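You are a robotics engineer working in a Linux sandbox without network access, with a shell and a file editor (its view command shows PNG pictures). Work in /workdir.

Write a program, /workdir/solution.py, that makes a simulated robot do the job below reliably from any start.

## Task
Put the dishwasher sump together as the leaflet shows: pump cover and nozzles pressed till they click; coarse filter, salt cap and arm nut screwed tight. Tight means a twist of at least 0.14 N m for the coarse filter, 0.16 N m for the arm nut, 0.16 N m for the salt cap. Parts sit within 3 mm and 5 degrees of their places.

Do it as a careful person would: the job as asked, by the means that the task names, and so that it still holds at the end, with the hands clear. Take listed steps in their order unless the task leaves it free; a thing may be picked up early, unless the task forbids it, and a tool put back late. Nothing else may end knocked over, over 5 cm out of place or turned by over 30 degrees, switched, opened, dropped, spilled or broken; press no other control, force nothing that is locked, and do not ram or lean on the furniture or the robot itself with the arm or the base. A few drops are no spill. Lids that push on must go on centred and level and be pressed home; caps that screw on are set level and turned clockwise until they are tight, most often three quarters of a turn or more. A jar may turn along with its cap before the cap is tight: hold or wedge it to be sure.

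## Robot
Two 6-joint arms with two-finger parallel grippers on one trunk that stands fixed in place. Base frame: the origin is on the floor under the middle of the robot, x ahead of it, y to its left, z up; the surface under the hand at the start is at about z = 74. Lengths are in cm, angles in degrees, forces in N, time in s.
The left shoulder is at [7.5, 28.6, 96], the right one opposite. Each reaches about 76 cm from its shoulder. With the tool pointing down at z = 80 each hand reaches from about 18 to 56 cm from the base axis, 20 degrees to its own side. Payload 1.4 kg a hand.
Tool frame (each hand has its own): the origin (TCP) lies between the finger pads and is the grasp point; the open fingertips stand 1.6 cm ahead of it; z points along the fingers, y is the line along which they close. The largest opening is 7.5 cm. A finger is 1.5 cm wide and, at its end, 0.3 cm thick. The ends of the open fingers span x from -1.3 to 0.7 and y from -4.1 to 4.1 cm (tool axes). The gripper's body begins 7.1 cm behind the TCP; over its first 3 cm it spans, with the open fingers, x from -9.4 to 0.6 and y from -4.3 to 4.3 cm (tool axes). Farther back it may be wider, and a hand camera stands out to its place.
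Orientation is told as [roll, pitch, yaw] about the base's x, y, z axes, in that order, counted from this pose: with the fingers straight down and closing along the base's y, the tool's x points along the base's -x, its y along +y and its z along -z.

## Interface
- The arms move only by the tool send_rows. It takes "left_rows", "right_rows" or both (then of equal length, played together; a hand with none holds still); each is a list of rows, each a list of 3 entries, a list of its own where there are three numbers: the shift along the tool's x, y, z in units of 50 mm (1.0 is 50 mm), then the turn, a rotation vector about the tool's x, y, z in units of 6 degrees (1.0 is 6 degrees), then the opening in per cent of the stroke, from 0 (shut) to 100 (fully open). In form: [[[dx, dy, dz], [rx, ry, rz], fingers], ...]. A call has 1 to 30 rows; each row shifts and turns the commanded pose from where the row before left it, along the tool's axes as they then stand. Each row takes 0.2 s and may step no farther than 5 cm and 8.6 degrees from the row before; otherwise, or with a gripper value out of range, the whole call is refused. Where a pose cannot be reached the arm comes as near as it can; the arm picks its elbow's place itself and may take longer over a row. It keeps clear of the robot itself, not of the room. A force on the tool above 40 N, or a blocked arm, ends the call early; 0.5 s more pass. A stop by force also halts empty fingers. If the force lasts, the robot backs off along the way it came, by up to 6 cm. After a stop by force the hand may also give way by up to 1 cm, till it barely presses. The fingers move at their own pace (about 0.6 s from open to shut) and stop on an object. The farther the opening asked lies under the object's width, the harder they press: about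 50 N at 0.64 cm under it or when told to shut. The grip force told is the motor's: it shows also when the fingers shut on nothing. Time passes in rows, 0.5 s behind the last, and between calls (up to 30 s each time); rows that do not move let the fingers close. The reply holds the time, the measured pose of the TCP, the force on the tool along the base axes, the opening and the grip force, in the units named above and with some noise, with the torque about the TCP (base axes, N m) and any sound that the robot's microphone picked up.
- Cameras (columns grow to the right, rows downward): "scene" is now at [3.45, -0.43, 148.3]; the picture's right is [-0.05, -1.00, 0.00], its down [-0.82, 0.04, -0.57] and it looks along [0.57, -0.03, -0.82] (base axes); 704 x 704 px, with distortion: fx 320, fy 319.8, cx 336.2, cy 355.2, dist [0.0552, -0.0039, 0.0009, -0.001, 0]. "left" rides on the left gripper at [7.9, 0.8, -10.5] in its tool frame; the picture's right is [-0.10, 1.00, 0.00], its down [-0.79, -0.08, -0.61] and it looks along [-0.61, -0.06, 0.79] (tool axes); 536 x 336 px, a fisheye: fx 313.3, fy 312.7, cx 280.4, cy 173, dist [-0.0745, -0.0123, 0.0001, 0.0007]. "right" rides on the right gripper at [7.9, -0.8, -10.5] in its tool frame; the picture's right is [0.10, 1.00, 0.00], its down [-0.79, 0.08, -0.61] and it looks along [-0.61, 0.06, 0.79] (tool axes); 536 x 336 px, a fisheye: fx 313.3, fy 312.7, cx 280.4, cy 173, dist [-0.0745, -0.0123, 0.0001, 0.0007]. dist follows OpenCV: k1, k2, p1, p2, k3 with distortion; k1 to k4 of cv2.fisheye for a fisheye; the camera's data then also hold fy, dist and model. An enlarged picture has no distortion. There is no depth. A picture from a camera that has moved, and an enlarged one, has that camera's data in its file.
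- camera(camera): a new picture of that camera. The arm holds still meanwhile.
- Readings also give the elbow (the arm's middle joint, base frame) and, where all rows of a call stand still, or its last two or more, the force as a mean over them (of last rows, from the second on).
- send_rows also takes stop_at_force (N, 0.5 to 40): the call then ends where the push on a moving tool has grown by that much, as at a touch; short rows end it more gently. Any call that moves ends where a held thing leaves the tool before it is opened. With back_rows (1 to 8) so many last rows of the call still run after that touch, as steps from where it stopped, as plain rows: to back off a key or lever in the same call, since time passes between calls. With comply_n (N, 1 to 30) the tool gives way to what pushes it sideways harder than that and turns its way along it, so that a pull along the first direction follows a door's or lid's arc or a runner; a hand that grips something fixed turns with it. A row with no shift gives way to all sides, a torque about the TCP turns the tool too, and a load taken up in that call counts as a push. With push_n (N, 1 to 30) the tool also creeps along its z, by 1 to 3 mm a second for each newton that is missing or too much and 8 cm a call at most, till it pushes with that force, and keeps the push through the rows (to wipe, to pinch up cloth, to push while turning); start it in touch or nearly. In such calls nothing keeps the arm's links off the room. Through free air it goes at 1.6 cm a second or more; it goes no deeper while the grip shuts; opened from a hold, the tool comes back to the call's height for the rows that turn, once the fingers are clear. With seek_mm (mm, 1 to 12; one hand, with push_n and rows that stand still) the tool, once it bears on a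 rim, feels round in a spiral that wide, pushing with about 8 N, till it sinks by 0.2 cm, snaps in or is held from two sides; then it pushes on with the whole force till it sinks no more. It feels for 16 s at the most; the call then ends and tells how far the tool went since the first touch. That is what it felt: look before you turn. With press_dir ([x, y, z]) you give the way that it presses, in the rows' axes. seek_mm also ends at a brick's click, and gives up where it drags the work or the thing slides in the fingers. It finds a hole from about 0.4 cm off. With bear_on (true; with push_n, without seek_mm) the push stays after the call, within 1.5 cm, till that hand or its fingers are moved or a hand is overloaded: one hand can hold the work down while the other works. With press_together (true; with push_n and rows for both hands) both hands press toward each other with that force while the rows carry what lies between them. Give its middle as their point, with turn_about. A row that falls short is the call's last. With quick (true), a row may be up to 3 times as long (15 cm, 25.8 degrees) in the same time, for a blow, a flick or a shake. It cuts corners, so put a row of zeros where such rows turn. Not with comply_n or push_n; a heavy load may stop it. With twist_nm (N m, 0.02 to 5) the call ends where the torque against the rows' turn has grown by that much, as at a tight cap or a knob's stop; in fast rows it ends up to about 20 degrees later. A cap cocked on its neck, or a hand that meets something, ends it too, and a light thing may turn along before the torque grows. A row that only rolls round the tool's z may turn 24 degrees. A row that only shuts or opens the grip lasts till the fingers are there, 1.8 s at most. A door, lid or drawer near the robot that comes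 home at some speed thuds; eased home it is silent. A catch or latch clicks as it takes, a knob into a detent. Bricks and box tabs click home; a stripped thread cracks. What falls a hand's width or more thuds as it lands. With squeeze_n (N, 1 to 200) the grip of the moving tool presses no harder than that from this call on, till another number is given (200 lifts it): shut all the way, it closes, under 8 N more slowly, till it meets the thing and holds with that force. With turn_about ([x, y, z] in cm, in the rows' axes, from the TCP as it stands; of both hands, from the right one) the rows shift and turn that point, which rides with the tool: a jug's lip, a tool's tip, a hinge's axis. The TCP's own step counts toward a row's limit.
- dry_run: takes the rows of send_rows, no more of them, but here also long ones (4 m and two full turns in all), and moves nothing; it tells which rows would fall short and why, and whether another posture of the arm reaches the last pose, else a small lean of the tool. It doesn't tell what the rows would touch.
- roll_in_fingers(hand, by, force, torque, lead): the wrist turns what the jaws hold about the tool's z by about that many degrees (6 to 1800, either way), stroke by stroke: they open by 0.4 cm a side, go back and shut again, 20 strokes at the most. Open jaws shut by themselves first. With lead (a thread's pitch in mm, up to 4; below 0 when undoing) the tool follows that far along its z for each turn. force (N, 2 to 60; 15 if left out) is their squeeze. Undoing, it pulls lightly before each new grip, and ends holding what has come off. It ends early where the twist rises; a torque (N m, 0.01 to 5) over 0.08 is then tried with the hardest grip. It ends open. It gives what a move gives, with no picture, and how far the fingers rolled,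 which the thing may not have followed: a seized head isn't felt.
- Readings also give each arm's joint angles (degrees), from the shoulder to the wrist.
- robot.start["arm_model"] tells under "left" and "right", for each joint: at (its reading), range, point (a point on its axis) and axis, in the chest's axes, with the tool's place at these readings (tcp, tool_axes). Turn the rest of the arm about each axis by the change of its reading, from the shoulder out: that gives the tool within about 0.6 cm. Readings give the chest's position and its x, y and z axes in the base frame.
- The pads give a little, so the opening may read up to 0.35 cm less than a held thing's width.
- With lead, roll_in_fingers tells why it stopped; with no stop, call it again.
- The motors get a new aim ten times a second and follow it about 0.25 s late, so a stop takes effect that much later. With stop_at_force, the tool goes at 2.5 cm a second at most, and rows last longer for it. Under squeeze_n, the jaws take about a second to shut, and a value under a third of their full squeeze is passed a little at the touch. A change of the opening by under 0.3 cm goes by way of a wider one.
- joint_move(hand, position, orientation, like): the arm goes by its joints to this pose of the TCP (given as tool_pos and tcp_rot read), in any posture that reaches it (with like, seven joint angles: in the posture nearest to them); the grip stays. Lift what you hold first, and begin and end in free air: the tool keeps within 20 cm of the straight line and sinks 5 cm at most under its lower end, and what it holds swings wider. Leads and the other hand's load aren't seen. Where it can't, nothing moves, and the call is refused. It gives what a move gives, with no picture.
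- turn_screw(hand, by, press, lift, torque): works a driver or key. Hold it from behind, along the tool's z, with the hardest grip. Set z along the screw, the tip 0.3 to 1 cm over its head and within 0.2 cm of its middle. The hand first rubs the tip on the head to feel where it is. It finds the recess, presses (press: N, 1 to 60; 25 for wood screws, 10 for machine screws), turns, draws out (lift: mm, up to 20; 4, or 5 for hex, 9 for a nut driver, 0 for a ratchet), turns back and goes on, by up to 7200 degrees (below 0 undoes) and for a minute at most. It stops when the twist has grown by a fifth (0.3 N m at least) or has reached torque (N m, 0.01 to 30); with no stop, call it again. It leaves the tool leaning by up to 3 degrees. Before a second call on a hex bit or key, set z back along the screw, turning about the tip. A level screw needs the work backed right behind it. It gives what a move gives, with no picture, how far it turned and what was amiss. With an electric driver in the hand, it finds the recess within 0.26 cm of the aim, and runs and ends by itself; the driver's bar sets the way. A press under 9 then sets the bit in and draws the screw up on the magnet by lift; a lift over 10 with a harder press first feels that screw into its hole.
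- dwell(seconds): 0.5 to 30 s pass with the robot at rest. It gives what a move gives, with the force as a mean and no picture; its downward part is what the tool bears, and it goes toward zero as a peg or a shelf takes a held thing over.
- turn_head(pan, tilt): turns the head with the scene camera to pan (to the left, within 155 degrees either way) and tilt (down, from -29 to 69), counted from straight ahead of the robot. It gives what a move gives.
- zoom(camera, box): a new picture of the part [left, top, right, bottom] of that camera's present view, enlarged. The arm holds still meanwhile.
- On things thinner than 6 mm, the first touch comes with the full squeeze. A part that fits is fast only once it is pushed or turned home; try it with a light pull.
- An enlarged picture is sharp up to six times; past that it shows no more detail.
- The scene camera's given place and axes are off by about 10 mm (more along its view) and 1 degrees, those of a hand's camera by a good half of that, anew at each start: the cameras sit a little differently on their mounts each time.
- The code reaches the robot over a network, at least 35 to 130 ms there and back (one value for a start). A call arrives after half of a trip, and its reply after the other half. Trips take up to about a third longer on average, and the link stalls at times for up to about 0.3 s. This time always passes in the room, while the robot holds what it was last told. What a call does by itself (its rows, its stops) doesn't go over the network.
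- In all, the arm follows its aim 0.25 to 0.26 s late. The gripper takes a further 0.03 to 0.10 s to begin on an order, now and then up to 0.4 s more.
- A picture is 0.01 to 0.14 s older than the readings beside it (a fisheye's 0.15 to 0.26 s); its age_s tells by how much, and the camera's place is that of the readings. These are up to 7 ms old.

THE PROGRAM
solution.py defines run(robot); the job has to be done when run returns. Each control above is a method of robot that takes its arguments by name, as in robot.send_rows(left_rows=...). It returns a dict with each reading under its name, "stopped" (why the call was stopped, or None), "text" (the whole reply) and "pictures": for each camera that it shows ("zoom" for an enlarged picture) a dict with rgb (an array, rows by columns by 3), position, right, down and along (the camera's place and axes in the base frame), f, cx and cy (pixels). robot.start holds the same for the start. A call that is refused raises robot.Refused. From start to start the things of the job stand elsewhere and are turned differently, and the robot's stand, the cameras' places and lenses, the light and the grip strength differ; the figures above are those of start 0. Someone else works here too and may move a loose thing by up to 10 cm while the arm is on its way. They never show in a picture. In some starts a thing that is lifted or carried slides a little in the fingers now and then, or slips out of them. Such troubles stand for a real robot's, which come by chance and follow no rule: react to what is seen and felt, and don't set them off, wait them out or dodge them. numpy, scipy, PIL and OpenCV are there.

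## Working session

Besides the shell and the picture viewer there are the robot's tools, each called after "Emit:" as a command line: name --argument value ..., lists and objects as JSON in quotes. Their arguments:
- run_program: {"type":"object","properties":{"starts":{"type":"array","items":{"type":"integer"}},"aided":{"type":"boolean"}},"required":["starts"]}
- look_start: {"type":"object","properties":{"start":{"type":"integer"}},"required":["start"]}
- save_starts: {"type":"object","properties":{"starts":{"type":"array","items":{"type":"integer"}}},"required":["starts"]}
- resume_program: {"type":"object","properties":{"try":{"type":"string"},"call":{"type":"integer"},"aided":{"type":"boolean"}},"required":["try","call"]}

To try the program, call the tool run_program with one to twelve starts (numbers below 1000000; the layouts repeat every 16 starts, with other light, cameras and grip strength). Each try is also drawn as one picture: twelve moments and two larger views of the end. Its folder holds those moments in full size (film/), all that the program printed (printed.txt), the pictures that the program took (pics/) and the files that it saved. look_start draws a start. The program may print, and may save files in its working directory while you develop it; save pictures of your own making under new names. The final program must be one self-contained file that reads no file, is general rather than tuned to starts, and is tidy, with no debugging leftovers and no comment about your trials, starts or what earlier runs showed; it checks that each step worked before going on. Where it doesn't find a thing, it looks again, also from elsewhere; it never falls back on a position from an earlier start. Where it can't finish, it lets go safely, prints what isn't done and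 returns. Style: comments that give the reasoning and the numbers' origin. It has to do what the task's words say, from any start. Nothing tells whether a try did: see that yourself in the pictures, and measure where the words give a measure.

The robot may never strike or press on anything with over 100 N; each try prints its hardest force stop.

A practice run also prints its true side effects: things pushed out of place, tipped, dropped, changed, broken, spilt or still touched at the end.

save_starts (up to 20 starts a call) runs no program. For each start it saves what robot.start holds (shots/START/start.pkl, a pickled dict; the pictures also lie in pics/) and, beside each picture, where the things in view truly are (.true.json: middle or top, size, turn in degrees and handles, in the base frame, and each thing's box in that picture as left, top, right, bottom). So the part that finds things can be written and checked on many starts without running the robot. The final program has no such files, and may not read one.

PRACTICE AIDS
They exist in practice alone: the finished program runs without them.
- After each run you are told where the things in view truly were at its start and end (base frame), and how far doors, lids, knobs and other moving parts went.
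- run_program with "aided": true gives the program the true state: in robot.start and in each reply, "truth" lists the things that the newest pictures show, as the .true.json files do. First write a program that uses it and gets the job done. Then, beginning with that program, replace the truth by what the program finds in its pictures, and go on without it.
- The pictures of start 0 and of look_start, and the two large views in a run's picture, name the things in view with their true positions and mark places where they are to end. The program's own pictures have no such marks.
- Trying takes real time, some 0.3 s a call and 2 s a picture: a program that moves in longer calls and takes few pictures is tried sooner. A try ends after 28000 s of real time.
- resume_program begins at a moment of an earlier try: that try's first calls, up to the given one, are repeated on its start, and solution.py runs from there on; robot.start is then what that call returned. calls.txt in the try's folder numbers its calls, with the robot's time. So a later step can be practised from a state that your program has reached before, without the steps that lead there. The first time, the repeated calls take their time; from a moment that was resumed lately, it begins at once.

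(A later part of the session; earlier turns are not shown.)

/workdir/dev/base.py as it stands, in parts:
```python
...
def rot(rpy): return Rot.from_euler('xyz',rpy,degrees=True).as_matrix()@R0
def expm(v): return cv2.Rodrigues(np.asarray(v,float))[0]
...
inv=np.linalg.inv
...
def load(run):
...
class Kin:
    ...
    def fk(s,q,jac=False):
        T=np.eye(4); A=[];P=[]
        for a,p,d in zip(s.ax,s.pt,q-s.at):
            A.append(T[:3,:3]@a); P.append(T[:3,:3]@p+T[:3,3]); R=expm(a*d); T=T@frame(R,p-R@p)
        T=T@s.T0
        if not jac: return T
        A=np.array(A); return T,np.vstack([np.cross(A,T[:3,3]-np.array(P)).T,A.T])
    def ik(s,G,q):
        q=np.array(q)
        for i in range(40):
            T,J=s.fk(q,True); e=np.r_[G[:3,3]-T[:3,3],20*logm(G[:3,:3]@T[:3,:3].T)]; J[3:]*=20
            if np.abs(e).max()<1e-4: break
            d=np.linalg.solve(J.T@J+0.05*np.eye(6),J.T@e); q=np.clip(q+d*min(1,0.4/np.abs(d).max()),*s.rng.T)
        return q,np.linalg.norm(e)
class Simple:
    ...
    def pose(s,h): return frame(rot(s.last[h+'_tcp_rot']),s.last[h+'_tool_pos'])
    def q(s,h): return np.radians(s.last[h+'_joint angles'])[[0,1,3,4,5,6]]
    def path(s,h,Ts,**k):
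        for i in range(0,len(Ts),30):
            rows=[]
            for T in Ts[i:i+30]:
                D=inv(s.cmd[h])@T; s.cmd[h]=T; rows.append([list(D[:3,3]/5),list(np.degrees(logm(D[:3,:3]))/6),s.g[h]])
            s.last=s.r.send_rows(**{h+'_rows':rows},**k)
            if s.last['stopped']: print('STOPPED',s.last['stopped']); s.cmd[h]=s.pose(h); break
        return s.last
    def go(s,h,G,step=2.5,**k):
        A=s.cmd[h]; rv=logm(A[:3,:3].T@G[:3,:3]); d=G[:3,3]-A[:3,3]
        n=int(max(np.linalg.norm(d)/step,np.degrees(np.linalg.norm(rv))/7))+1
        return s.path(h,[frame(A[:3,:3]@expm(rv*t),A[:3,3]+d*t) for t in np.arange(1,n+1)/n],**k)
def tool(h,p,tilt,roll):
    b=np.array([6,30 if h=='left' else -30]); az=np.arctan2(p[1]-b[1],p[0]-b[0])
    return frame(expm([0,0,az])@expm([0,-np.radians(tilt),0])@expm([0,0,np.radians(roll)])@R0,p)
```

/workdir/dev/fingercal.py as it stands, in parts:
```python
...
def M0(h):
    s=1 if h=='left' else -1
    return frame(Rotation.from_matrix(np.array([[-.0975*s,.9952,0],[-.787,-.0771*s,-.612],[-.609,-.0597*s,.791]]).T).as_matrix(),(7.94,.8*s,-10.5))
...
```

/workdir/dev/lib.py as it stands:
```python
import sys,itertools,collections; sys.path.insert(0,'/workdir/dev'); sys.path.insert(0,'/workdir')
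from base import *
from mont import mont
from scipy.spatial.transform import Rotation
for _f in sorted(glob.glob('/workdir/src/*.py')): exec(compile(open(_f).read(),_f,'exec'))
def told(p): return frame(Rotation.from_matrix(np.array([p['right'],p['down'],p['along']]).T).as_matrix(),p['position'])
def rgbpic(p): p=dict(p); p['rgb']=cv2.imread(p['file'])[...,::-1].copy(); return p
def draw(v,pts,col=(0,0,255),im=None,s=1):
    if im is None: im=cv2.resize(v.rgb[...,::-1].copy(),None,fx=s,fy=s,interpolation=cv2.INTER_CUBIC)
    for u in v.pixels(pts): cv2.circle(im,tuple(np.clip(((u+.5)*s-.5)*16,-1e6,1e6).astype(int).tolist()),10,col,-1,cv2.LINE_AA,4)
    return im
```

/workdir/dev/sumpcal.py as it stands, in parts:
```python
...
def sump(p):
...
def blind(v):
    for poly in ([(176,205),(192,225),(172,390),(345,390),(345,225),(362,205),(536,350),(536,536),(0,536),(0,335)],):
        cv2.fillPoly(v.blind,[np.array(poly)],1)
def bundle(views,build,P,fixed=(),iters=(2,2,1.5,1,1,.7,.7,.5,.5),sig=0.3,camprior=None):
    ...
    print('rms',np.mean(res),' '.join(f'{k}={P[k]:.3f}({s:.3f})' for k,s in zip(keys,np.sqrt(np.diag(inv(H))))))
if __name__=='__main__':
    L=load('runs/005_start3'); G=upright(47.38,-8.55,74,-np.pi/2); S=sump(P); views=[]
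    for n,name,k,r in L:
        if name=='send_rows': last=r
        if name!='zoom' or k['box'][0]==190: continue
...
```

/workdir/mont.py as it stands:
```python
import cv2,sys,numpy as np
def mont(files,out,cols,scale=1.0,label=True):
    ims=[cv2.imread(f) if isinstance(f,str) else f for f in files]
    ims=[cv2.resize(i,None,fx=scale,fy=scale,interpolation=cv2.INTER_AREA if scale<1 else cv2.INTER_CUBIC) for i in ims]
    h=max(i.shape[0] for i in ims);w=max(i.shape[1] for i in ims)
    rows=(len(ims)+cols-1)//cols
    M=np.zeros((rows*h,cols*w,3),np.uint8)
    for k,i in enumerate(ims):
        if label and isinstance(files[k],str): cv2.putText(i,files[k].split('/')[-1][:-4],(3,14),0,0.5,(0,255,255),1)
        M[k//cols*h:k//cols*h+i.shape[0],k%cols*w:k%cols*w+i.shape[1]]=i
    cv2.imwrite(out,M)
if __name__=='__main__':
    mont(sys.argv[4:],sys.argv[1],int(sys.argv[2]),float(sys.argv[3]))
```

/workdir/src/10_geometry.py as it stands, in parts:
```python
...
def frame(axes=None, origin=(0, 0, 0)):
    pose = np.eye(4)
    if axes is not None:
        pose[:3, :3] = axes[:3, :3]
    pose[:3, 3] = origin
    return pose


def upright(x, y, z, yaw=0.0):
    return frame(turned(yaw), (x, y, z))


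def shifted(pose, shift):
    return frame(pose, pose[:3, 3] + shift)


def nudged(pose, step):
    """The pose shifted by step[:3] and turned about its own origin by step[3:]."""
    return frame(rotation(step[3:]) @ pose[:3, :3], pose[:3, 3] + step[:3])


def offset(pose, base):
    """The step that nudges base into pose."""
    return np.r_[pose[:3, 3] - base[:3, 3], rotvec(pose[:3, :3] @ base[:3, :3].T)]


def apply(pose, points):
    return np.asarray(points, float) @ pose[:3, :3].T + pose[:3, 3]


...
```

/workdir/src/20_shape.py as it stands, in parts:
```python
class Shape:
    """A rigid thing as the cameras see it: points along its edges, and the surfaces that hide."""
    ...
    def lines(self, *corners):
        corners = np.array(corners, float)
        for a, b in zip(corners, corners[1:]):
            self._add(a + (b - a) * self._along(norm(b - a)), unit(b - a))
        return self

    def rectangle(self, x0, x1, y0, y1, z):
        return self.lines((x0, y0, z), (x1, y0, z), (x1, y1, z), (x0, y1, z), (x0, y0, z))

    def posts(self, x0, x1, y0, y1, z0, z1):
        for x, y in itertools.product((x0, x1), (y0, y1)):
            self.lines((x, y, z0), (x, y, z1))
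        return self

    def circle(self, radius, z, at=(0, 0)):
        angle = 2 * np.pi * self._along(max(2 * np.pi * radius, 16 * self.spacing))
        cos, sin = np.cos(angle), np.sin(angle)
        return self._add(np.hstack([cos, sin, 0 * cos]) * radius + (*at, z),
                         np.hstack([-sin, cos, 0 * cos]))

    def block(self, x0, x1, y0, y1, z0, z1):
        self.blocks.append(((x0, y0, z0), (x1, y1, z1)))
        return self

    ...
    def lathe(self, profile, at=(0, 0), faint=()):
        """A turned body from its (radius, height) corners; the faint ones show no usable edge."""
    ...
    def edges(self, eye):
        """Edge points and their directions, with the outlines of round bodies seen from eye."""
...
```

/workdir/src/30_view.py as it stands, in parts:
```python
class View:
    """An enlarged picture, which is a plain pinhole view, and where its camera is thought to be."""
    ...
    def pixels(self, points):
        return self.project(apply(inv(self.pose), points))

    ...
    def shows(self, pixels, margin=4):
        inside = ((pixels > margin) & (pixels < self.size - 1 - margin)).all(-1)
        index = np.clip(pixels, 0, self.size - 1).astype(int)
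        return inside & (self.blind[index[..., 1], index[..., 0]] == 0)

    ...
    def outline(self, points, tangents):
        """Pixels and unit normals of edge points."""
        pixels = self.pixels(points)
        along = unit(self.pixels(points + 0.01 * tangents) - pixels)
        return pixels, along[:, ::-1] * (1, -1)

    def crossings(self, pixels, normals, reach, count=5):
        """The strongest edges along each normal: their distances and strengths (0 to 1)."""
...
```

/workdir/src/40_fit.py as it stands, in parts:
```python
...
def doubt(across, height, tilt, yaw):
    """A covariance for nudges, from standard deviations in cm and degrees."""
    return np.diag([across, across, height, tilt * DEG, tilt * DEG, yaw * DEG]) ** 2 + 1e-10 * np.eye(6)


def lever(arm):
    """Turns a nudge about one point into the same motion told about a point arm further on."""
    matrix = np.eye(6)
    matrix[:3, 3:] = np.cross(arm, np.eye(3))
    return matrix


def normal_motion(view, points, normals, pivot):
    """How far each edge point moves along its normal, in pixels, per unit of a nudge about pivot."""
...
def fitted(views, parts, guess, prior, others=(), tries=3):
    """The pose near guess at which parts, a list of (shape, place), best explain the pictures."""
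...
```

View /workdir/tmp/a.png

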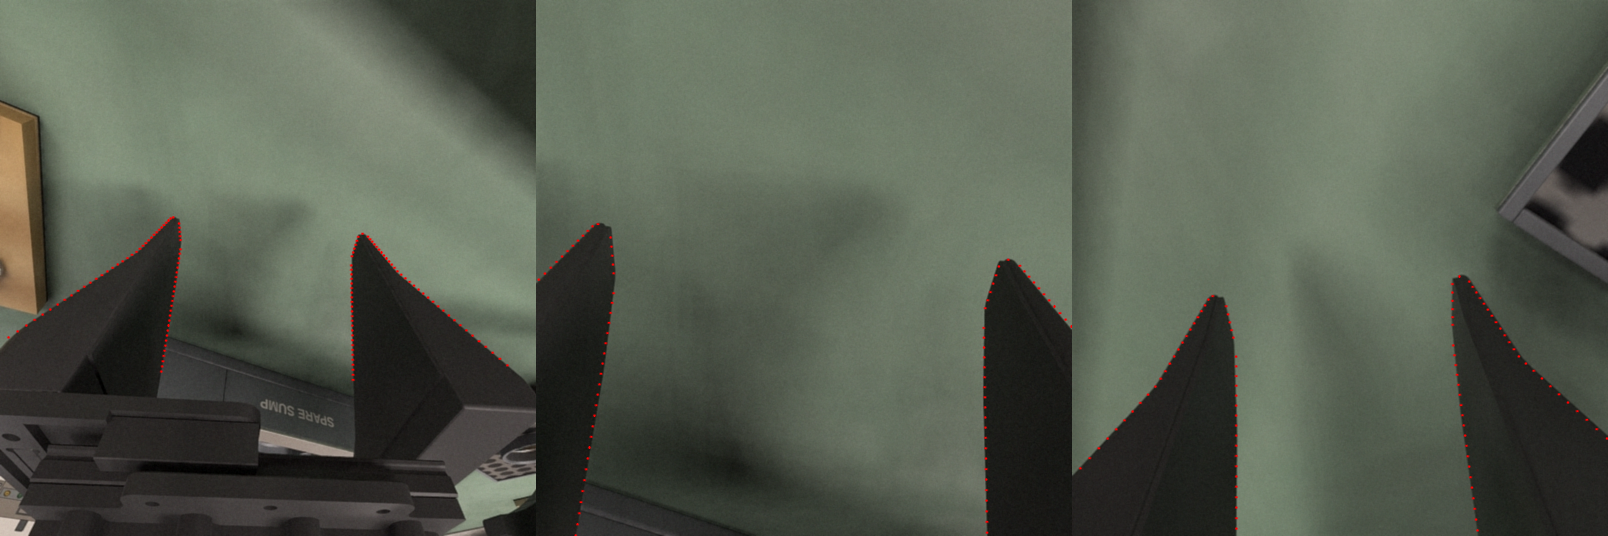

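```bash
cd /workdir; cat > dev/fingercal2.py <<'E'
exec(open('dev/fingercal.py').read().split("print([(i")[0])
P=dict(ax=.65,ay=.22,az=1.45,bx=.65,by=.66,bz=-1.1,cx=.65,cy=2.2,cz=-4.9,dx=-.65,dy=0.,dz=1.65,ex=-.75,ey=0.,ez=1.5,fx=-4.3,fy=0.1,fz=-2.2,ty=0.)
P={k+s:v for s in 'AB' for k,v in P.items()}
def fing(p,w,h):
    S=Shape(0.1)
    for s,t in zip((-1,1) if h=='right' else (1,-1),'AB'):
        g=type('o',(),{k[:2]:v for k,v in p.items() if k[2]==t})
        f=lambda *P:[(x,s*(y+w/2),z) for x,y,z in P]
        S.lines(*f((g.ax,g.ay,g.az),(g.bx,g.by,g.bz),(g.cx,g.cy,g.cz))).lines(*f((.62,.02,1.58),(.62,.15,1.58))).lines(*f((.5,g.ty,1.6),(g.dx,g.dy,g.dz))).lines(*f((g.ex,g.ey,g.ez),(g.fx,g.fy,g.fz)))
    return S
M={}
def prior(h):
    a=M0(h)[:3,2]; pr=doubt(.5,.5,.6,.6); pr[:3,:3]+=np.outer(a,a); return pr
for h in ('right','left'):
    vs=[v for v in V if v.h==h and v.w>7]
    f=fitted(vs,[(fing(P,7.49,h),np.eye(4))],np.eye(4),prior(h)); M[h]=frame(M0(h),(inv(f.pose)@M0(h))[:3,3])
keys=list(P); x=np.zeros(len(keys)+12); P0=dict(P)
for w in (6,4,3,2,2,1,1,.7,.7,.5):
    Pn=lambda x:{k:P0[k]+d for k,d in zip(keys,x)}
    def pose(x,h): return inv(nudged(np.eye(4),x[-6:] if h=='left' else x[-12:-6]))@M[h]
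    H=np.diag(np.r_[[1/.05**2]*len(keys),[1,1,1,1e4,1e7,1e4]*2]); b=-H@x; rr=[]
    for v in V:
        v.pose=pose(x,v.h); S=fing(Pn(x),v.w,v.h); keep=v.shows(v.pixels(S.points))&((S.points[:,0]>.52)|(v.w>4))
        u,n=v.outline(S.points[keep],S.tangents[keep]); J=normal_motion(v,S.points[keep],n,np.zeros(3))
        D=np.array([((fing(Pn(x+1e-6*e),v.w,v.h).points-S.points)[keep]*J[:,:3]).sum(1)/1e-6 for e in np.eye(len(x))[:len(keys)]]).T
        D=np.hstack([D,J*(v.h=='right'),J*(v.h=='left')])
        pl,st=v.crossings(u,n,int(3*w)+2); pull=st**4*np.exp(-.5*(pl/w)**2); pull/=(pull.sum(1)+.15)[:,None]*w*w
        H+=D.T@(D*pull.sum(1)[:,None]); b+=D.T@(pull*pl).sum(1); rr.append(np.sqrt((pull*pl**2).sum()/pull.sum()))
    x+=np.linalg.solve(H,b)
P=Pn(x);print(np.array(rr),{k:round(float(v),3) for k,v in P.items()})
for h in M: print(offset(pose(x,h),M0(h))*[1,1,1,57,57,57])
for h in M:
  O=[]
  for i in range(16):
    st=pickle.load(open(f'shots/{i}/start.pkl','rb')); p=st['pictures'][h]; T=frame(rot(st[h+'_tcp_rot']),st[h+'_tool_pos']); m=inv(T)@told(p)
    K=np.array([[p['f'],0,p['cx']-.5],[0,p['fy'],p['cy']-.5],[0,0,1]]); K2=np.array([[320,0,267.5],[0,320,267.5],[0,0,1.]])
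    a,b=cv2.fisheye.initUndistortRectifyMap(K,p['dist'],np.eye(3),K2,(536,536),cv2.CV_32FC1)
    v=View(dict(rgb=cv2.remap(p['rgb'],a,b,cv2.INTER_LINEAR),f=320,cx=268,cy=268),m)
    f=fitted([v],[(fing(P,st[h+'_gripper_width'],h),np.eye(4))],np.eye(4),prior(h)); o=offset(inv(f.pose)@m,m)*[1,1,1,57,57,57]; O.append(o)
    print(h,i,p['f'],round(f.quality,2),o,offset(m,M0(h))*[1,1,1,57,57,57])
  print(np.mean(O,0),np.std(O,0))
E
python3 dev/fingercal2.py
```

```text
[0.54 0.57 0.36 0.62 1.05 0.6  0.41 0.37 0.5  0.57 0.37 0.68 1.15 0.51 0.39 0.32] {'axA': 0.683, 'ayA': 0.183, 'azA': 1.445, 'bxA': 0.804, 'byA': 0.636, 'bzA': -1.31, 'cxA': 0.76, 'cyA': 2.157, 'czA': -4.919, 'dxA': -0.63, 'dyA': 0.005, 'dzA': 1.786, 'exA': -0.764, 'eyA': -0.043, 'ezA': 1.511, 'fxA': -4.246, 'fyA': 0.154, 'fzA': -2.247, 'tyA': -0.04, 'axB': 0.664, 'ayB': 0.171, 'azB': 1.443, 'bxB': 0.787, 'byB': 0.602, 'bzB': -1.262, 'cxB': 0.746, 'cyB': 2.162, 'czB': -4.916, 'dxB': -0.629, 'dyB': 0.018, 'dzB': 1.789, 'exB': -0.793, 'eyB': -0.024, 'ezB': 1.539, 'fxB': -4.274, 'fyB': 0.168, 'fzB': -2.22, 'tyB': -0.045}
[-1.49  0.21  1.04  0.18 -0.    0.21]
[-0.73 -0.2   1.33 -0.36  0.01 -0.49]
right 0 313.3 0.93 [-0.71  0.03  1.1  -0.07  0.01 -0.07] [-0.02 -0.    0.   -0.07  0.   -0.01]
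right 1 313.3 0.94 [-0.62 -0.02  0.68 -0.01  0.07  0.12] [ 0.    0.03  0.01  0.03 -0.04  0.04]
right 2 313.3 0.93 [-0.24  0.07  0.98 -0.34  0.11 -0.34] [-0.03  0.05 -0.01 -0.12 -0.08  0.07]
right 3 313.3 0.91 [-1.54  0.11  1.02  0.1   0.31  0.1 ] [ 0.02  0.05  0.03 -0.08 -0.02 -0.07]
right 4 313.3 0.93 [-0.35  0.09  0.41  0.23 -0.48 -0.23] [-0.02  0.06 -0.01  0.04 -0.05 -0.04]
right 5 313.3 0.95 [-0.45  0.22  0.91  0.47  0.62  0.22] [ 0.01  0.03 -0.   -0.01  0.1   0.04]
right 6 313.3 0.93 [-0.72  0.06  0.62 -0.73 -0.64 -0.1 ] [-0.03  0.02  0.01  0.13 -0.01  0.04]
right 7 313.3 0.95 [-0.86  0.46  0.28 -0.5  -0.39 -0.22] [-0.01  0.   -0.01 -0.   -0.    0.01]
right 8 313.3 0.93 [ 0.11 -0.75  0.5   0.3  -0.11  0.86] [-0.04  0.04  0.02  0.01 -0.02 -0.01]
right 9 313.3 0.94 [ 0.55 -0.02 -0.69  0.21  0.07 -0.38] [-0.05  0.04  0.02 -0.04 -0.15  0.05]
right 10 313.3 0.96 [-0.15  0.31 -0.68  0.41  0.48  0.2 ] [-0.   -0.03  0.02  0.01  0.02  0.04]
right 11 313.3 0.95 [ 1.11 -0.05 -0.74 -0.05  0.02 -0.44] [-0.12  0.04  0.16 -0.01 -0.03  0.07]
right 12 313.3 0.96 [-0.35  0.01  0.02  0.02 -0.17 -0.32] [-0.01  0.03  0.01 -0.04 -0.09 -0.04]
right 13 313.3 0.95 [ 0.25  0.04 -0.29  0.38 -0.28  0.14] [-0.04  0.03  0.02  0.04  0.01 -0.02]
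right 14 313.3 0.96 [-0.12  0.26  0.01 -0.18  0.19  0.08] [-0.06  0.04  0.    0.01 -0.01  0.05]
right 15 313.3 0.97 [ 1.36  0.05 -1.76  0.75  0.34 -0.34] [-0.73  0.09  0.87 -0.   -0.08  0.03]
[-0.17  0.05  0.15  0.06  0.01 -0.04] [0.71 0.25 0.78 0.37 0.34 0.32]
left 0 313.3 0.9 [-0.01 -0.15  0.64 -0.16  0.06  0.1 ] [ 0.02  0.05  0.   -0.06 -0.04 -0.07]
left 1 313.3 0.94 [-0.28 -0.58  0.09 -0.03  0.04 -0.25] [ 0.02  0.01  0.01  0.03 -0.    0.05]
left 2 313.3 0.91 [-0.19 -0.17  0.79 -0.74 -0.5  -0.57] [-0.11  0.07 -0.02 -0.08 -0.02  0.07]
left 3 313.3 0.92 [-0.74 -0.23  1.4  -0.23  0.25 -0.32] [-0.01  0.05 -0.01 -0.12 -0.06 -0.07]
left 4 313.3 0.93 [ 0.22 -0.24  0.01 -0.03 -0.12 -0.57] [-0.04  0.08  0.01  0.02 -0.05  0.01]
left 5 313.3 0.81 [-0.42  0.95  0.03 -0.66 -0.72 -0.75] [ 0.05  0.   -0.03  0.06  0.12  0.  ]
left 6 313.3 0.96 [ 0.2   0.29  0.31  0.15  0.36 -0.04] [-0.   -0.11 -0.01  0.09 -0.04 -0.02]
left 7 313.3 0.91 [ 0.05 -0.12 -0.38 -0.31 -0.46 -0.31] [ 0.07 -0.01 -0.01 -0.07 -0.02  0.05]
left 8 313.3 0.9 [-0.66 -0.47  1.63  0.24  0.15  0.23] [-0.09 -0.   -0.03 -0.06 -0.01 -0.06]
left 9 313.3 0.89 [ 0.05  0.25  0.24 -0.02  0.26 -0.61] [-0.09 -0.06 -0.    0.02 -0.18 -0.  ]
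left 10 313.3 0.91 [ 0.11  0.16 -0.36 -0.62 -0.15 -0.33] [-0.01 -0.14 -0.   -0.   -0.04 -0.06]
left 11 313.3 0.94 [-0.34  0.28 -0.4  -0.32  0.3  -0.25] [-0.11 -0.    0.03 -0.01 -0.01  0.03]
left 12 313.3 0.89 [-0.62 -0.3   1.02  0.8  -0.56  0.17] [-0.04 -0.12 -0.01 -0.08 -0.06  0.03]
left 13 313.3 0.88 [-0.33 -0.08  0.81 -0.34  0.31 -0.03] [-0.04 -0.12  0.01 -0.04 -0.04  0.02]
left 14 313.3 0.92 [ 0.47 -0.1   0.67 -0.4  -0.15 -0.11] [-0.05 -0.12 -0.03  0.04  0.04  0.06]
left 15 313.3 0.97 [ 0.81  0.21 -0.35 -1.1  -0.01  0.32] [-0.01 -0.11 -0.03 -0.01 -0.02 -0.02]
[-0.11 -0.02  0.39 -0.24 -0.06 -0.21] [0.41 0.36 0.62 0.43 0.33 0.31]
```

```bash
cd /workdir; cat > dev/partcal.py <<'E'
from lib import *
from sumpcal import bundle
def o(p): return type('o',(),p)
def impeller(p):
    g=o(p); s=Shape(.1).lathe([(g.R,0),(g.R,g.d),(g.hr,g.d),(g.hr,g.H),(g.ir,g.H),(g.ir,0)],faint=(2,5))
    return s
def ring(p):
    g=o(p); return Shape(.1).lathe([(g.R,0),(g.R,g.H),(g.c,g.H),(g.i,g.iz),(g.i,0)],faint=(4,))
def nozzle(p):
    g=o(p); return Shape(.07).lathe([(g.R,.7),(g.R,g.a),(g.t,g.H),(g.d,g.H),(0,g.H)])
def nut(p):
    g=o(p); return Shape(.1).lathe([(g.R,0),(g.R,g.H),(g.i,g.H),(g.i,0)],faint=(3,))
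def arm(p):
    g=o(p); s=Shape(.15).lathe([(g.R,0),(g.R,g.H),(g.c,g.H),(g.i,g.iz),(g.i,0)],faint=(0,4))
    s.block(-g.L,g.L,-g.W,g.W,0,g.h).rectangle(-g.L,g.L,-g.W,g.W,g.h).rectangle(-g.L,g.L,-g.W,g.W,0).posts(-g.L,g.L,-g.W,g.W,0,g.h)
    for x in (-g.b,-g.a,g.a,g.b): s.circle(g.hr,g.h,(x,0)).circle(g.hi,g.h-.03,(x,0))
    return s
def cap(p):
    g=o(p); return Shape(.12).lathe([(g.R,0),(g.R,g.a),(g.t,g.H),(0,g.H)])
def fine(p):
    g=o(p); return Shape(.15).lathe([(g.r,0),(g.r,g.a),(g.R,g.a),(g.R,g.H),(g.c,g.H),(g.i,g.iz),(g.i,0)],faint=(1,6))
def rib(s,g): return s.block(-g.l,g.l,-g.w,g.w,g.b,g.H).rectangle(-g.l,g.l,-g.w,g.w,g.H).rectangle(-g.l,g.l,-g.w,g.w,g.b).posts(-g.l,g.l,-g.w,g.w,g.b,g.H)
def coarse(p):
    g=o(p); return rib(Shape(.15).lathe([(g.r,0),(g.r,g.a),(g.R,g.a),(g.R,g.b),(0,g.b)],faint=(1,)),g)
def cover(p):
    g=o(p); return rib(Shape(.15).lathe([(g.R,0),(g.R,g.b),(0,g.b)]),g)
def sieve(p):
    g=o(p); s=Shape(.25).block(-g.L,g.L,-g.W,g.W,0,.05).rectangle(-g.L,g.L,-g.W,g.W,g.h).rectangle(-g.l,g.l,-g.w,g.w,g.h)
    return s.lathe([(g.R,.1),(g.R,g.H),(g.i,g.H),(g.i,0.1)],(g.x,g.y),faint=(0,)).circle(g.hr,.1,(g.hx,g.hy))
def board(p):
    g=o(p); return Shape(.3).block(-g.L,g.L,-g.W,g.W,0,g.H).rectangle(-g.L,g.L,-g.W,g.W,g.H)
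PP=dict(impeller=(impeller,dict(R=1.8,d=.25,hr=.65,H=2.,ir=.3),('R',),(38.3,-30.4,75.3,-84)),
 ring=(ring,dict(R=1.27,H=.8,c=.8,i=.72,iz=.7),('H',),(38.8,-35.8,75.3,0)),
 nozzle=(nozzle,dict(R=.75,a=1.8,t=.55,H=2.,d=.17),('R',),(32.8,-40.7,74.6,0)),
 nut=(nut,dict(R=1.5,H=1.5,i=.52),('R',),(39.3,-40.9,75.3,0)),
 arm=(arm,dict(R=1.6,H=2.,c=.8,i=.72,iz=1.9,L=10.2,W=1.3,h=1.3,a=4.6,b=8.2,hr=.52,hi=.42),('L',),(64.8,-34.7,74,-86)),
 cap=(cap,dict(R=2.42,a=1.5,t=2.25,H=1.8),('R',),(66.6,-51.8,74,0)),
 fine=(fine,dict(r=2.5,a=5.1,R=2.8,H=6.,c=2.25,i=2.,iz=5.8),('H',),(60.7,15.3,74,0)),
 coarse=(coarse,dict(r=1.8,a=5.8,R=2.4,b=6.1,l=2.2,w=.45,H=7.3),('R',),(56.6,23.4,74,-72)),
 cover=(cover,dict(R=2.88,b=1.9,l=1.6,w=.4,H=3.1),('R',),(73.,21.4,74,-105)),
 sieve=(sieve,dict(L=10.1,W=6.6,l=9.75,w=6.25,h=.3,R=3.,i=2.68,H=1.2,x=.5,y=-.5,hr=1.45,hx=6.8,hy=1.8),('L',),(38.2,20.3,75.4,-104)))
def views5():
    L=load('runs/005_start3'); K={h:Kin(L[0][3],h) for h in ('left','right')}; out=[]
    X=dict(left=[-3.25,-0.15,0.95,3.71,-0.77,-0.53,-0.52,-0.07,1.28,-0.24,0.08,0.04],right=[2.32,0.3,1.21,-4.96,-0.13,3.36,-1.41,0.2,-0.01,0.11,0.27,0.07])
    G0=upright(47.38,-8.55,74,-np.pi/2); C=G0@inv(nudged(G0,[2.01,3.46,0,0,0,3.14*DEG]))
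    for n,name,k,r in L:
        if name=='send_rows': last=r
        if name!='zoom' or k['camera']=='scene': continue
        h=k['camera']; p=r['pictures']['zoom']; T=frame(rot(last[h+'_tcp_rot']),last[h+'_tool_pos']); q=np.radians(last[h+'_joint angles'])[[0,1,3,4,5,6]]; x=np.array(X[h])
        v=View(rgbpic(p),C@K[h].fk(q+x[:6]*DEG)@nudged(inv(T)@told(p),x[6:]*[1,1,1,DEG,DEG,DEG])); v.n=n
        poly=(np.array([(176,205),(192,225),(172,390),(345,390),(345,225),(362,205),(536,350),(536,536),(0,536),(0,335)])-[268,277])/302*v.f+v.centre
        cv2.fillPoly(v.blind,[poly.astype(int)],1); out.append(v)
    return out
if __name__=='__main__':
  V=views5(); ims=[]
  for name in sys.argv[1:]:
    b,P,fx,(x,y,z,a)=PP[name]; S=b(P); G=upright(x,y,z,a*DEG); use=[]
    for v in V:
        c=apply(inv(v.pose),G[:3,3]); sc=v.f/c[2]
        if c[2]<5 or sc<(11 if name in('sieve','arm') else 19) or v.shows(v.pixels(apply(G,S.points))).mean()<.4: continue
        f=fitted([v],[(S,np.eye(4))],G,doubt(.7,.7,1,2),tries=4); v._maps={}
        if f.quality>.5:
            w=View.__new__(View); w.__dict__=dict(v.__dict__); w.pose=inv(f.pose)@v.pose; w.sc=sc*f.count**.5; use.append(w)
            print(v.n,round(f.quality,2),offset(f.pose,G)[:3],end='; ')
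    print('\n',name,len(use)); bundle(use,b,P,fixed=fx,iters=(4,3,3,2,2,1.5,1.5,1,1,1,.7,.7),sig=.1,camprior=doubt(.3,.3,.3,1)); S=b(P)
    for v in sorted(use,key=lambda v:-v.sc)[:2]:
        pts=v.edges([(S,np.eye(4))])[0]; u=v.pixels(pts); lo=np.maximum(u.min(0)-12,0).astype(int); n=int((u.max(0)-lo).max()+12); s=380/n
        im=draw(v,pts,s=s); lo=(lo*s).astype(int); ims.append(im[lo[1]:lo[1]+380,lo[0]:lo[0]+380])
  mont(ims,'tmp/a.png',4)
E
python3 dev/partcal.py impeller ring nozzle nut arm cap fine coarse cover sieve
```

```text
45 0.62 [-2.29 -1.35 -0.21]; 49 0.72 [-2.28 -1.17 -0.09]; 
 impeller 2Traceback (most recent call last):
  File "/workdir/dev/partcal.py", line 65, in <module>
    print('\n',name,len(use)); bundle(use,b,P,fixed=fx,iters=(4,3,3,2,2,1.5,1.5,1,1,1,.7,.7),sig=.1,camprior=doubt(.3,.3,.3,1)); S=b(P)
                               ~~~~~~^^^^^^^^^^^^^^^^^^^^^^^^^^^^^^^^^^^^^^^^^^^^^^^^^^^^^^^^^^^^^^^^^^^^^^^^^^^^^^^^^^^^^^^^^^
  File "/workdir/dev/sumpcal.py", line 27, in bundle
    D=np.array([((s.edges(eye)[0][keep]-A[keep])*J[:,:3]).sum(1)/1e-5 for s in Ss]).T
                  ~~~~~~~~~~~~~~~^^^^^^
IndexError: boolean index did not match indexed array along axis 0; size of axis is 324 but size of corresponding boolean axis is 320
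```

View /workdir/tmp/a.png

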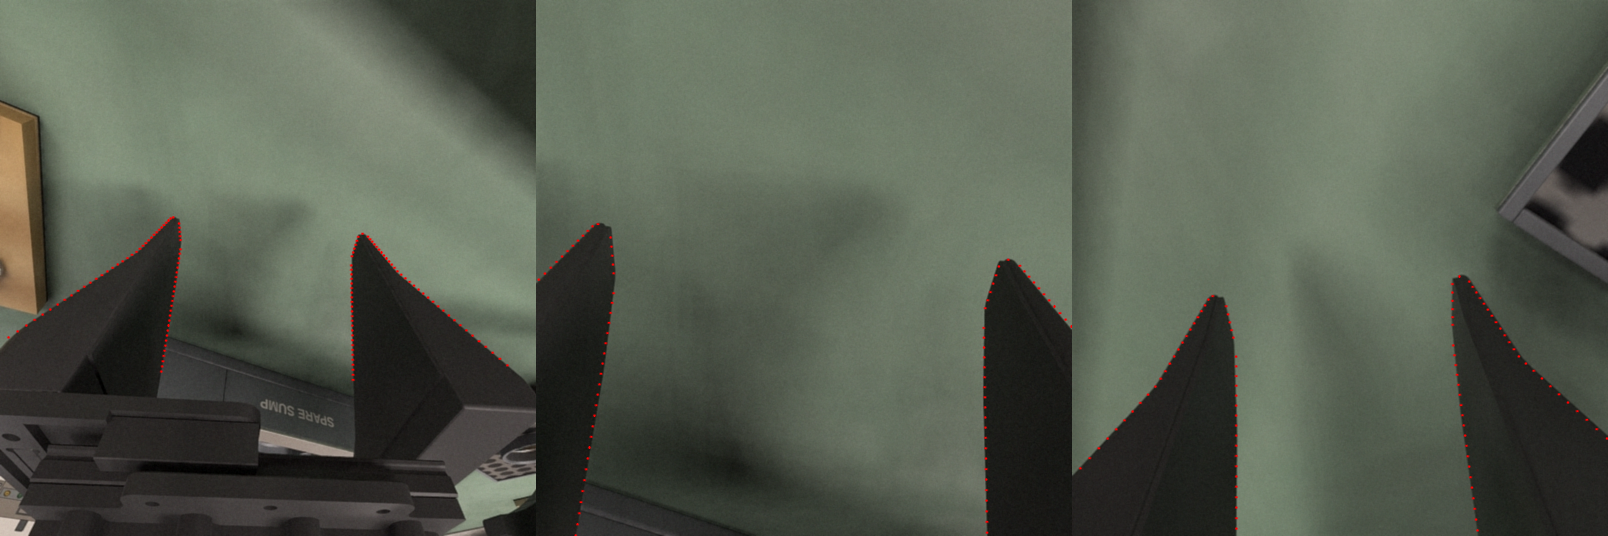

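```bash
cd /workdir; cat > tmp/t.py <<'E'
import sys; sys.path.insert(0,'dev')
from lib import *
import sumpcal as sc
from scipy.optimize import least_squares
P=dict(L=14.25,W=7.8,H=5.,x0=-12.75,x1=6.25,w=6.,fl=1.0,px=-9.05,py=2.2,pro=2.485,pri=2.14,pz=2.15,pinr=.23,pinz=2.6,fx=-2.75,fy=-.5,fro=2.98,fri=2.54,fz=1.75,studr=.28,studz=2.6,
 sx=-9.75,sy=-3.5,sro=1.29,sri=.6,sz=1.6,cx=3.55,cy=1.8,cr=1.3,cz=8.7,c2r=.69,c2z=11.6,c3r=.49,c3z=12.9,nx=10.55,ny=-4,nro=1.935,nri=1.47,nz=6.4)
if 1:
    L=load('runs/005_start3'); G=upright(47.38,-8.55,74,-np.pi/2); S=sc.sump(P); views=[]
    for n,name,k,r in L:
        if name=='send_rows': last=r
        if name!='zoom' or k['box'][0]==190: continue
        p=r['pictures']['zoom']; v=View(rgbpic(p),told(p)); v.told=told(p); v.cam=k['camera']; v.n=n
        if k['camera']!='scene':
            sc.blind(v); v.last=last
            if abs(last[k['camera']+'_tool_pos'][1]+5)>16: continue
        t=time.time(); Lv=lever(G[:3,3]-v.pose[:3,3])
        f=fitted([v],[(S,np.eye(4))],G,Lv@doubt(1.2,1,2.5,2.5)@Lv.T,tries=8); f=fitted([v],[(S,np.eye(4))],f.pose,doubt(.5,.5,2.5,2.5),tries=8); v.pose=inv(f.pose)@v.pose; v._maps={}
        print(n,round(f.quality,2),end='; '); views.append(v)
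    sc.bundle(views,sc.sump,P,fixed=('x0','x1','H'))
    pickle.dump([(v.n,v.cam,v.told,v.pose,getattr(v,'last',None)) for v in views],open('tmp/v.pkl','wb'))
E
python3 tmp/t.py; cat > tmp/k.py <<'E'
import sys; sys.path.insert(0,'dev')
from lib import *
from scipy.optimize import least_squares
V=pickle.load(open('tmp/v.pkl','rb')); st=load('runs/005_start3')[0][3]
K={h:Kin(st,h) for h in ('left','right')}
D=[]
for n,h,t,p,last in V[1:]:
    T=frame(rot(last[h+'_tcp_rot']),last[h+'_tool_pos']); D.append([n,h,t,p,T,np.radians(last[h+'_joint angles'])[[0,1,3,4,5,6]]])
M={};Mt={}; E=dict(right=[-1.49,0.21,1.04,0.18,0,0.21],left=[-0.73,-0.2,1.33,-0.36,0.01,-0.49])
for h in K:
    Ms=[inv(d[4])@d[2] for d in D if d[1]==h]; M[h]=nudged(Ms[0],np.median([offset(m,Ms[0]) for m in Ms],0)); Mt[h]=nudged(M[h],np.array(E[h])*[1,1,1,DEG,DEG,DEG])
for d in D: d[4]=d[2]@inv(M[d[1]]); d[5]=K[d[1]].ik(d[4],d[5])[0]
G0=upright(47.38,-8.55,74,-np.pi/2)
for n,h,t,p,T,q in D: print(n,h,np.degrees(q).round(),T[:3,3],offset(G0@p@inv(Mt[h]),T)*[1,1,1,57,57,57])
def res(x,mode,show=False):
    G=nudged(G0,[x[0],x[1],0,0,0,x[2]]); out=[]
    for n,h,t,p,T,q in D:
        y=x[3:].reshape(2,-1)[int(h=='right')]
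        Tt=shifted(K[h].fk(q+y[:6]),y[12:15]*mode); e=offset(G@p@inv(nudged(np.eye(4),y[6:12])@Mt[h]),Tt)
        out+=list(e*[1,1,1,20,20,20])
        if show: print(n,h,e*[1,1,1,57,57,57])
    return np.r_[out,x*np.r_[.1,.1,5,np.tile(np.r_[[.5]*6,[.3]*3,[10]*3,[.02]*3],2)]]
for mode in (0,1):
    s=least_squares(res,np.zeros(33),args=(mode,),loss='soft_l1',f_scale=.1); print(s.cost,s.x[:3]*[1,1,57]); 
    print(s.x[3:].reshape(2,-1)*np.r_[[57.3]*6,1,1,1,[57.3]*3,1,1,1]); res(s.x,mode,mode==1)
pickle.dump((s.x,M,Mt),open('tmp/kin.pkl','wb'))
E
python3 tmp/k.py
```

```text
1 0.9; 5 0.88; 8 0.86; 11 0.88; 14 0.89; 17 0.84; 20 0.91; 23 0.79; 26 0.85; 29 0.89; 32 0.87; 35 0.82; 38 0.93; 41 0.93; 80 0.83; 83 0.86; 86 0.84; 89 0.84; 92 0.85; 95 0.81; 98 0.82; 101 0.84; rms 0.32165506 L=14.238(0.002) W=7.795(0.001) w=5.987(0.001) fl=1.058(0.003) px=-9.046(0.002) py=2.195(0.002) pro=2.483(0.001) pri=2.137(0.002) pz=2.157(0.004) pinr=0.232(0.002) pinz=2.608(0.006) fx=-2.749(0.002) fy=-0.494(0.002) fro=2.980(0.001) fri=2.529(0.002) fz=1.756(0.004) studr=0.276(0.002) studz=2.628(0.007) sx=-9.747(0.002) sy=-3.564(0.003) sro=1.236(0.002) sri=0.519(0.004) sz=1.774(0.006) cx=3.553(0.002) cy=1.816(0.003) cr=1.309(0.001) cz=8.696(0.005) c2r=0.688(0.002) c2z=11.601(0.007) c3r=0.496(0.002) c3z=12.885(0.006) nx=10.558(0.003) ny=-3.993(0.003) nro=1.934(0.002) nri=1.467(0.002) nz=6.404(0.005)
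5 right [26. 36. 69. 56. 90. -0.] [47.65 -9.26 93.15] [-2.14 -0.95  0.44  2.72 -2.19 -3.71]
8 right [ 36.  39.  66.  54.  91. -46.] [48.02 -3.97 92.22] [-2.43 -1.01  0.31  2.89 -2.04 -3.92]
11 right [ 39.  33.  81.  52.  91. -94.] [46.13 -3.91 90.81] [-2.3  -1.18  0.43  2.72 -2.1  -4.07]
14 right [28. 40. 66. 55. 88. 46.] [47.88 -3.74 91.74] [-2.09 -0.69  0.56  2.75 -2.05 -3.52]
17 right [27. 33. 81. 52. 89. 94.] [45.98 -3.99 90.8 ] [-1.79 -0.9   0.74  2.6  -2.35 -3.71]
20 right [36. 48. 56. 51. 90.  1.] [49.01  0.89 90.27] [-2.26 -0.97  0.4   3.24 -1.27 -3.44]
23 right [36. 58. 57. 45. 90.  0.] [49.11  0.99 81.14] [-2.33 -0.84  0.3   2.72 -1.7  -3.59]
26 right [35. 58. 57. 55. 90. 37.] [45.13  1.14 80.77] [-2.14 -0.64  0.18  2.38 -2.15 -3.75]
29 right [38. 64. 24. 82. 90.  0.] [45.12  0.95 90.28] [-1.5  -0.04  1.95  5.34 -5.09 -4.11]
32 right [18. 41. 69. 71. 90.  0.] [ 43.57 -17.92  89.24] [-2.69 -1.09 -0.66  0.68 -1.71 -3.97]
35 right [ 20.  42.  79.  59.  90. -27.] [ 44.13 -17.94  84.3 ] [-1.97 -1.08  0.05  1.37 -3.09 -4.31]
38 right [11. 28. 83. 68. 90. 93.] [ 44.11 -17.82  91.88] [-1.42 -1.15  0.45  1.12 -3.68 -3.98]
41 right [17. 43. 58. 73. 89. 75.] [ 49.01 -12.04  92.21] [-1.58 -1.16  0.39  1.71 -3.22 -4.21]
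80 left [30. 28. 76. 66. 90.  0.] [39.93 10.17 94.94] [-1.75 -0.08 -0.25  1.38  4.09 -0.95]
83 left [39. 49. 47. 59. 90. -0.] [47.17 -3.85 93.11] [-1.64  0.29 -0.79  2.71  4.01 -1.19]
86 left [35. 45. 57. 58. 89. 46.] [46.05 -1.94 91.76] [-1.96 -0.18 -0.68  2.2   3.96 -1.32]
89 left [33. 41. 67. 57. 89. 95.] [46.06 -1.96 90.77] [-1.9  -0.34 -0.75  1.9   3.83 -1.31]
92 left [ 43.  45.  58.  58.  92. -46.] [45.99 -1.77 91.59] [-1.46  0.31 -0.72  2.84  3.81 -1.07]
95 left [ 44.  41.  68.  56.  91. -94.] [45.98 -1.87 90.57] [-1.34  0.2  -0.85  2.86  3.59 -1.  ]
98 left [34. 54. 64. 41. 90. -0.] [49.19  0.85 81.34] [-1.9  -0.05 -0.58  2.1   4.12 -1.38]
101 left [ 39.  50.  53.  68.  90. -36.] [45.07  2.07 89.41] [-1.61  0.24 -0.38  2.29  3.78 -0.91]
0.8962604486268868 [2.01 3.37 2.87]
[[-3.2  -0.05  0.73  3.82 -0.81 -1.27  0.21 -0.01  0.05  0.13  0.08  0.    0.    0.   -0.  ]
 [ 2.26 -0.    1.38 -4.81 -0.06  3.41  0.13  0.01 -0.79 -0.08  0.26  0.01  0.    0.    0.  ]]
0.8093874782544279 [ 0.09  0.06 -0.18]
[[ 0.81 -0.18  0.8   3.87 -0.63 -0.36  0.21  0.03 -0.03  0.11  0.07 -0.01  0.54 -0.48 -0.14]
 [-0.75  0.28  1.73 -5.45 -0.06  3.47  0.14  0.02 -0.41 -0.07  0.26  0.01 -3.31 -1.08  0.73]]
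5 right [ 0.01 -0.08  0.06  0.08  0.03  0.03]
8 right [-0.11 -0.01 -0.07 -0.01 -0.11 -0.11]
11 right [-0.03  0.04 -0.08 -0.04  0.11 -0.12]
14 right [-0.13  0.09  0.02 -0.08  0.08  0.17]
17 right [ 0.01  0.01  0.03 -0.08  0.13  0.1 ]
20 right [-0.02 -0.19 -0.06  0.03  0.34  0.17]
23 right [ 0.03  0.01 -0.06 -0.26  0.08  0.15]
26 right [-0.    0.01 -0.09 -0.29 -0.05  0.15]
29 right [ 0.52  0.46  1.8   2.6  -3.22 -0.21]
32 right [-0.62 -0.12 -0.59 -0.4   1.27  0.06]
35 right [ 0.38  0.03  0.05  0.15 -0.18 -0.27]
38 right [ 0.15  0.06  0.16  0.02 -0.32  0.04]
41 right [-0.03 -0.16  0.08  0.02 -0.19 -0.24]
80 left [ 0.08 -0.06  0.03 -0.35 -0.15  0.13]
83 left [0.07 0.17 0.03 0.22 0.17 0.05]
86 left [-0.05 -0.05 -0.    0.16 -0.02 -0.14]
89 left [-0.04 -0.01 -0.03 -0.02 -0.11 -0.19]
92 left [ 0.02  0.04 -0.    0.09  0.08  0.09]
95 left [-0.03  0.01 -0.05 -0.   -0.01  0.09]
98 left [-0.02 -0.07  0.06  0.01  0.05 -0.19]
101 left [-0.02  0.02 -0.03 -0.12 -0.17  0.16]
```

```bash
cd /workdir; cat >> tmp/k.py <<'E'
print('-----')
for (n,h,t,p,last),d in zip(V[1:],D):
    if h=='right': print(n,offset(d[4],frame(rot(last[h+'_tcp_rot']),last[h+'_tool_pos']))*[1,1,1,57,57,57],last[h+'_ft_force'],last[h+'_joint angles'],[k for k in last if k not in st and 'mean' not in k and 'allow' not in k])
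def frames(k,q):
    T=np.eye(4); out=[T]
    for a,p,d in zip(k.ax,k.pt,q-k.at):
        R=expm(a*d); T=T@frame(R,p-R@p); out.append(T)
    return out
G=shifted(G0,[2.2,1,0])
for h in K:
    A=[];Y=[];N=[]
    for n,hh,t,p,T,q in D:
        if hh!=h: continue
        F=frames(K[h],q); _,J=K[h].fk(q,True)
        A.append(np.hstack([J*.3*DEG,np.vstack([0*J[:3],J[3:]])*3*DEG]+[np.vstack([f[:3,:3],np.zeros((3,3))])*.4 for f in F])); Y.append(offset(G@p@inv(Mt[h]),T)); N.append(n)
    A=np.array(A);Y=np.array(Y); w=np.array([1,1,1,20,20,20])/.07; ok=~np.isin(N,(29,32))
    a=(A*w[:,None])[ok].reshape(-1,A.shape[2]); x=np.linalg.solve(a.T@a+np.eye(a.shape[1]),a.T@(Y*w)[ok].ravel()); print(x[:6]*.3,x[6:12]*3,x[12:]*.4)
    for n,e in zip(N,Y-A@x): print(n,e*[1,1,1,57,57,57])
E
python3 tmp/k.py | sed -n '/-----/,$p'
```

```text
-----
5 [-0.02  0.04  0.    0.06  0.03  0.  ] [-3.2, -1.8, -0.6] [26.4, 35.6, 0.0, 68.7, 56.0, 89.9, -0.2] []
8 [ 0.    0.04  0.01  0.04 -0.06  0.  ] [-1.3, -1.1, -0.5] [35.8, 39.2, 0.0, 66.2, 54.4, 91.2, -45.6] []
11 [ 0.04  0.03  0.02  0.09 -0.04 -0.04] [1.3, 1.2, 0.0] [38.7, 32.9, 0.0, 80.7, 51.7, 91.4, -94.3] []
14 [ 0.    0.01 -0.01  0.04  0.01  0.03] [2.2, 0.7, 1.2] [27.9, 40.1, 0.0, 65.6, 54.9, 88.5, 45.9] []
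17 [-0.02  0.02 -0.01  0.09  0.04 -0.01] [2.7, 1.3, 0.6] [27.2, 32.8, 0.0, 80.9, 51.8, 88.6, 94.2] []
20 [ 0.01  0.04  0.02  0.07 -0.03 -0.01] [-2.3, -2.2, -0.2] [35.7, 47.7, 0.0, 55.8, 51.5, 90.4, 0.6] []
23 [ 0.    0.02  0.01  0.02 -0.04  0.01] [-0.5, 0.3, -0.6] [35.7, 57.7, 0.0, 57.1, 45.3, 90.1, 0.0] []
26 [-0.02 -0.03  0.01  0.04  0.01 -0.  ] [2.4, 0.2, -0.6] [35.4, 58.3, 0.0, 56.5, 55.1, 89.8, 36.5] []
29 [-0.09  0.01 -0.06 -0.06  0.15  0.1 ] [5.0, 3.5, -0.2] [38.2, 63.7, 0.0, 23.7, 82.0, 90.0, 0.5] []
32 [ 0.02 -0.    0.05 -0.01 -0.07 -0.01] [-3.6, -1.0, -1.1] [17.8, 40.7, 0.0, 69.5, 70.8, 90.0, 0.3] []
35 [-0.   -0.02  0.03 -0.01 -0.06  0.05] [1.2, -0.6, 0.9] [20.4, 41.9, 0.0, 78.8, 59.0, 90.1, -26.6] []
38 [-0.04  0.01  0.    0.12  0.02  0.05] [1.1, 0.6, -0.1] [11.4, 28.1, 0.0, 83.3, 68.3, 90.0, 93.3] []
41 [-0.01  0.05 -0.01  0.02  0.06  0.04] [-1.9, -1.2, 0.0] [17.2, 43.4, 0.0, 58.0, 73.3, 89.6, 75.1] []
[-0.05  0.48  0.46  0.55 -0.13 -0.01] [ 0.13  1.01  1.01  1.01 -0.71 -0.86] [ 1.33  0.02 -0.   -0.04  0.07 -0.    0.04  0.07 -0.28 -0.02  0.07  0.35 -0.26  0.07  0.2  -0.26 -0.02 -0.03 -0.23  0.05 -0.03]
80 [ 0.07 -0.02  0.18 -0.31 -0.14  0.12]
83 [0.09 0.14 0.02 0.14 0.28 0.03]
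86 [-0.07 -0.08  0.01  0.06 -0.02 -0.15]
89 [-0.09 -0.04 -0.13 -0.07 -0.24 -0.19]
92 [ 0.04  0.08 -0.04  0.14  0.14  0.1 ]
95 [-0.05  0.08 -0.24  0.15 -0.08  0.13]
98 [ 0.   -0.16  0.13 -0.03  0.12 -0.2 ]
101 [ 0.04  0.01  0.08 -0.01 -0.16  0.16]
[-0.06 -0.18 -0.3  -0.32 -0.37  0.04] [-0.71 -0.83 -0.83 -0.83  0.09  3.23] [-0.61 -0.85 -0.11 -0.1   0.12 -0.11  0.34 -0.33  0.32  0.08 -0.06 -0.04  0.15 -0.14  0.18  0.26 -0.04  0.07 -0.09  0.26  0.07]
5 [ 0.04 -0.03 -0.03  0.04  0.14  0.03]
8 [-0.05  0.04 -0.07 -0.2  -0.14 -0.19]
11 [-0.05  0.    0.01 -0.24 -0.17 -0.23]
14 [-0.07  0.15  0.02  0.07  0.14  0.23]
17 [-0.04  0.01  0.12  0.17 -0.01  0.14]
20 [ 0.1  -0.1  -0.01 -0.01  0.46  0.16]
23 [-0.01 -0.01  0.04 -0.31  0.17  0.15]
26 [-0.02  0.05 -0.04 -0.2   0.02  0.18]
29 [ 0.88  0.78  1.8   2.64 -3.05 -0.19]
32 [-0.78 -0.12 -0.86 -0.53  1.35  0.06]
35 [ 0.04 -0.04 -0.12 -0.06 -0.12 -0.28]
38 [ 0.02  0.05  0.04  0.19 -0.52  0.04]
41 [ 0.03 -0.14  0.03  0.2  -0.29 -0.22]
```

```bash
cd /workdir; cat > solution.py <<'E'
import sys; sys.path.insert(0,'/workdir/dev')
from base import *
def run(robot):
    S=Simple(robot); h='right'; K=S.kin[h]; G=tool(h,(47,-6,92),20,0); S.go(h,G); q0=K.ik(G,S.q(h))[0]; out=[]
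    seq=[0]*6+list(np.arange(1,21)*.07)+[1.4]*5+list(1.4-np.arange(1,31)*.07)+[-.7]*5+list(-.7+np.arange(1,11)*.2)+[1.3]*3+[-1]*4+[1]*4
    for s in seq:
        q=q0+np.radians(s); r=S.path(h,[K.fk(q)]); out.append((q-q0,K.ik(S.pose(h),q)[0]-q0,S.q(h)-q0,K.fk(q,True)[1].T@np.r_[np.array(r[h+'_ft_force'])/100,r[h+'_ft_torque']]))
    pickle.dump(np.array(out),open('out.pkl','wb'))
E
python3 -c "import matplotlib; print(matplotlib.__version__)"
```

```text
Traceback (most recent call last):
  File "<string>", line 1, in <module>
    import matplotlib; print(matplotlib.__version__)
    ^^^^^^^^^^^^^^^^^
ModuleNotFoundError: No module named 'matplotlib'
```

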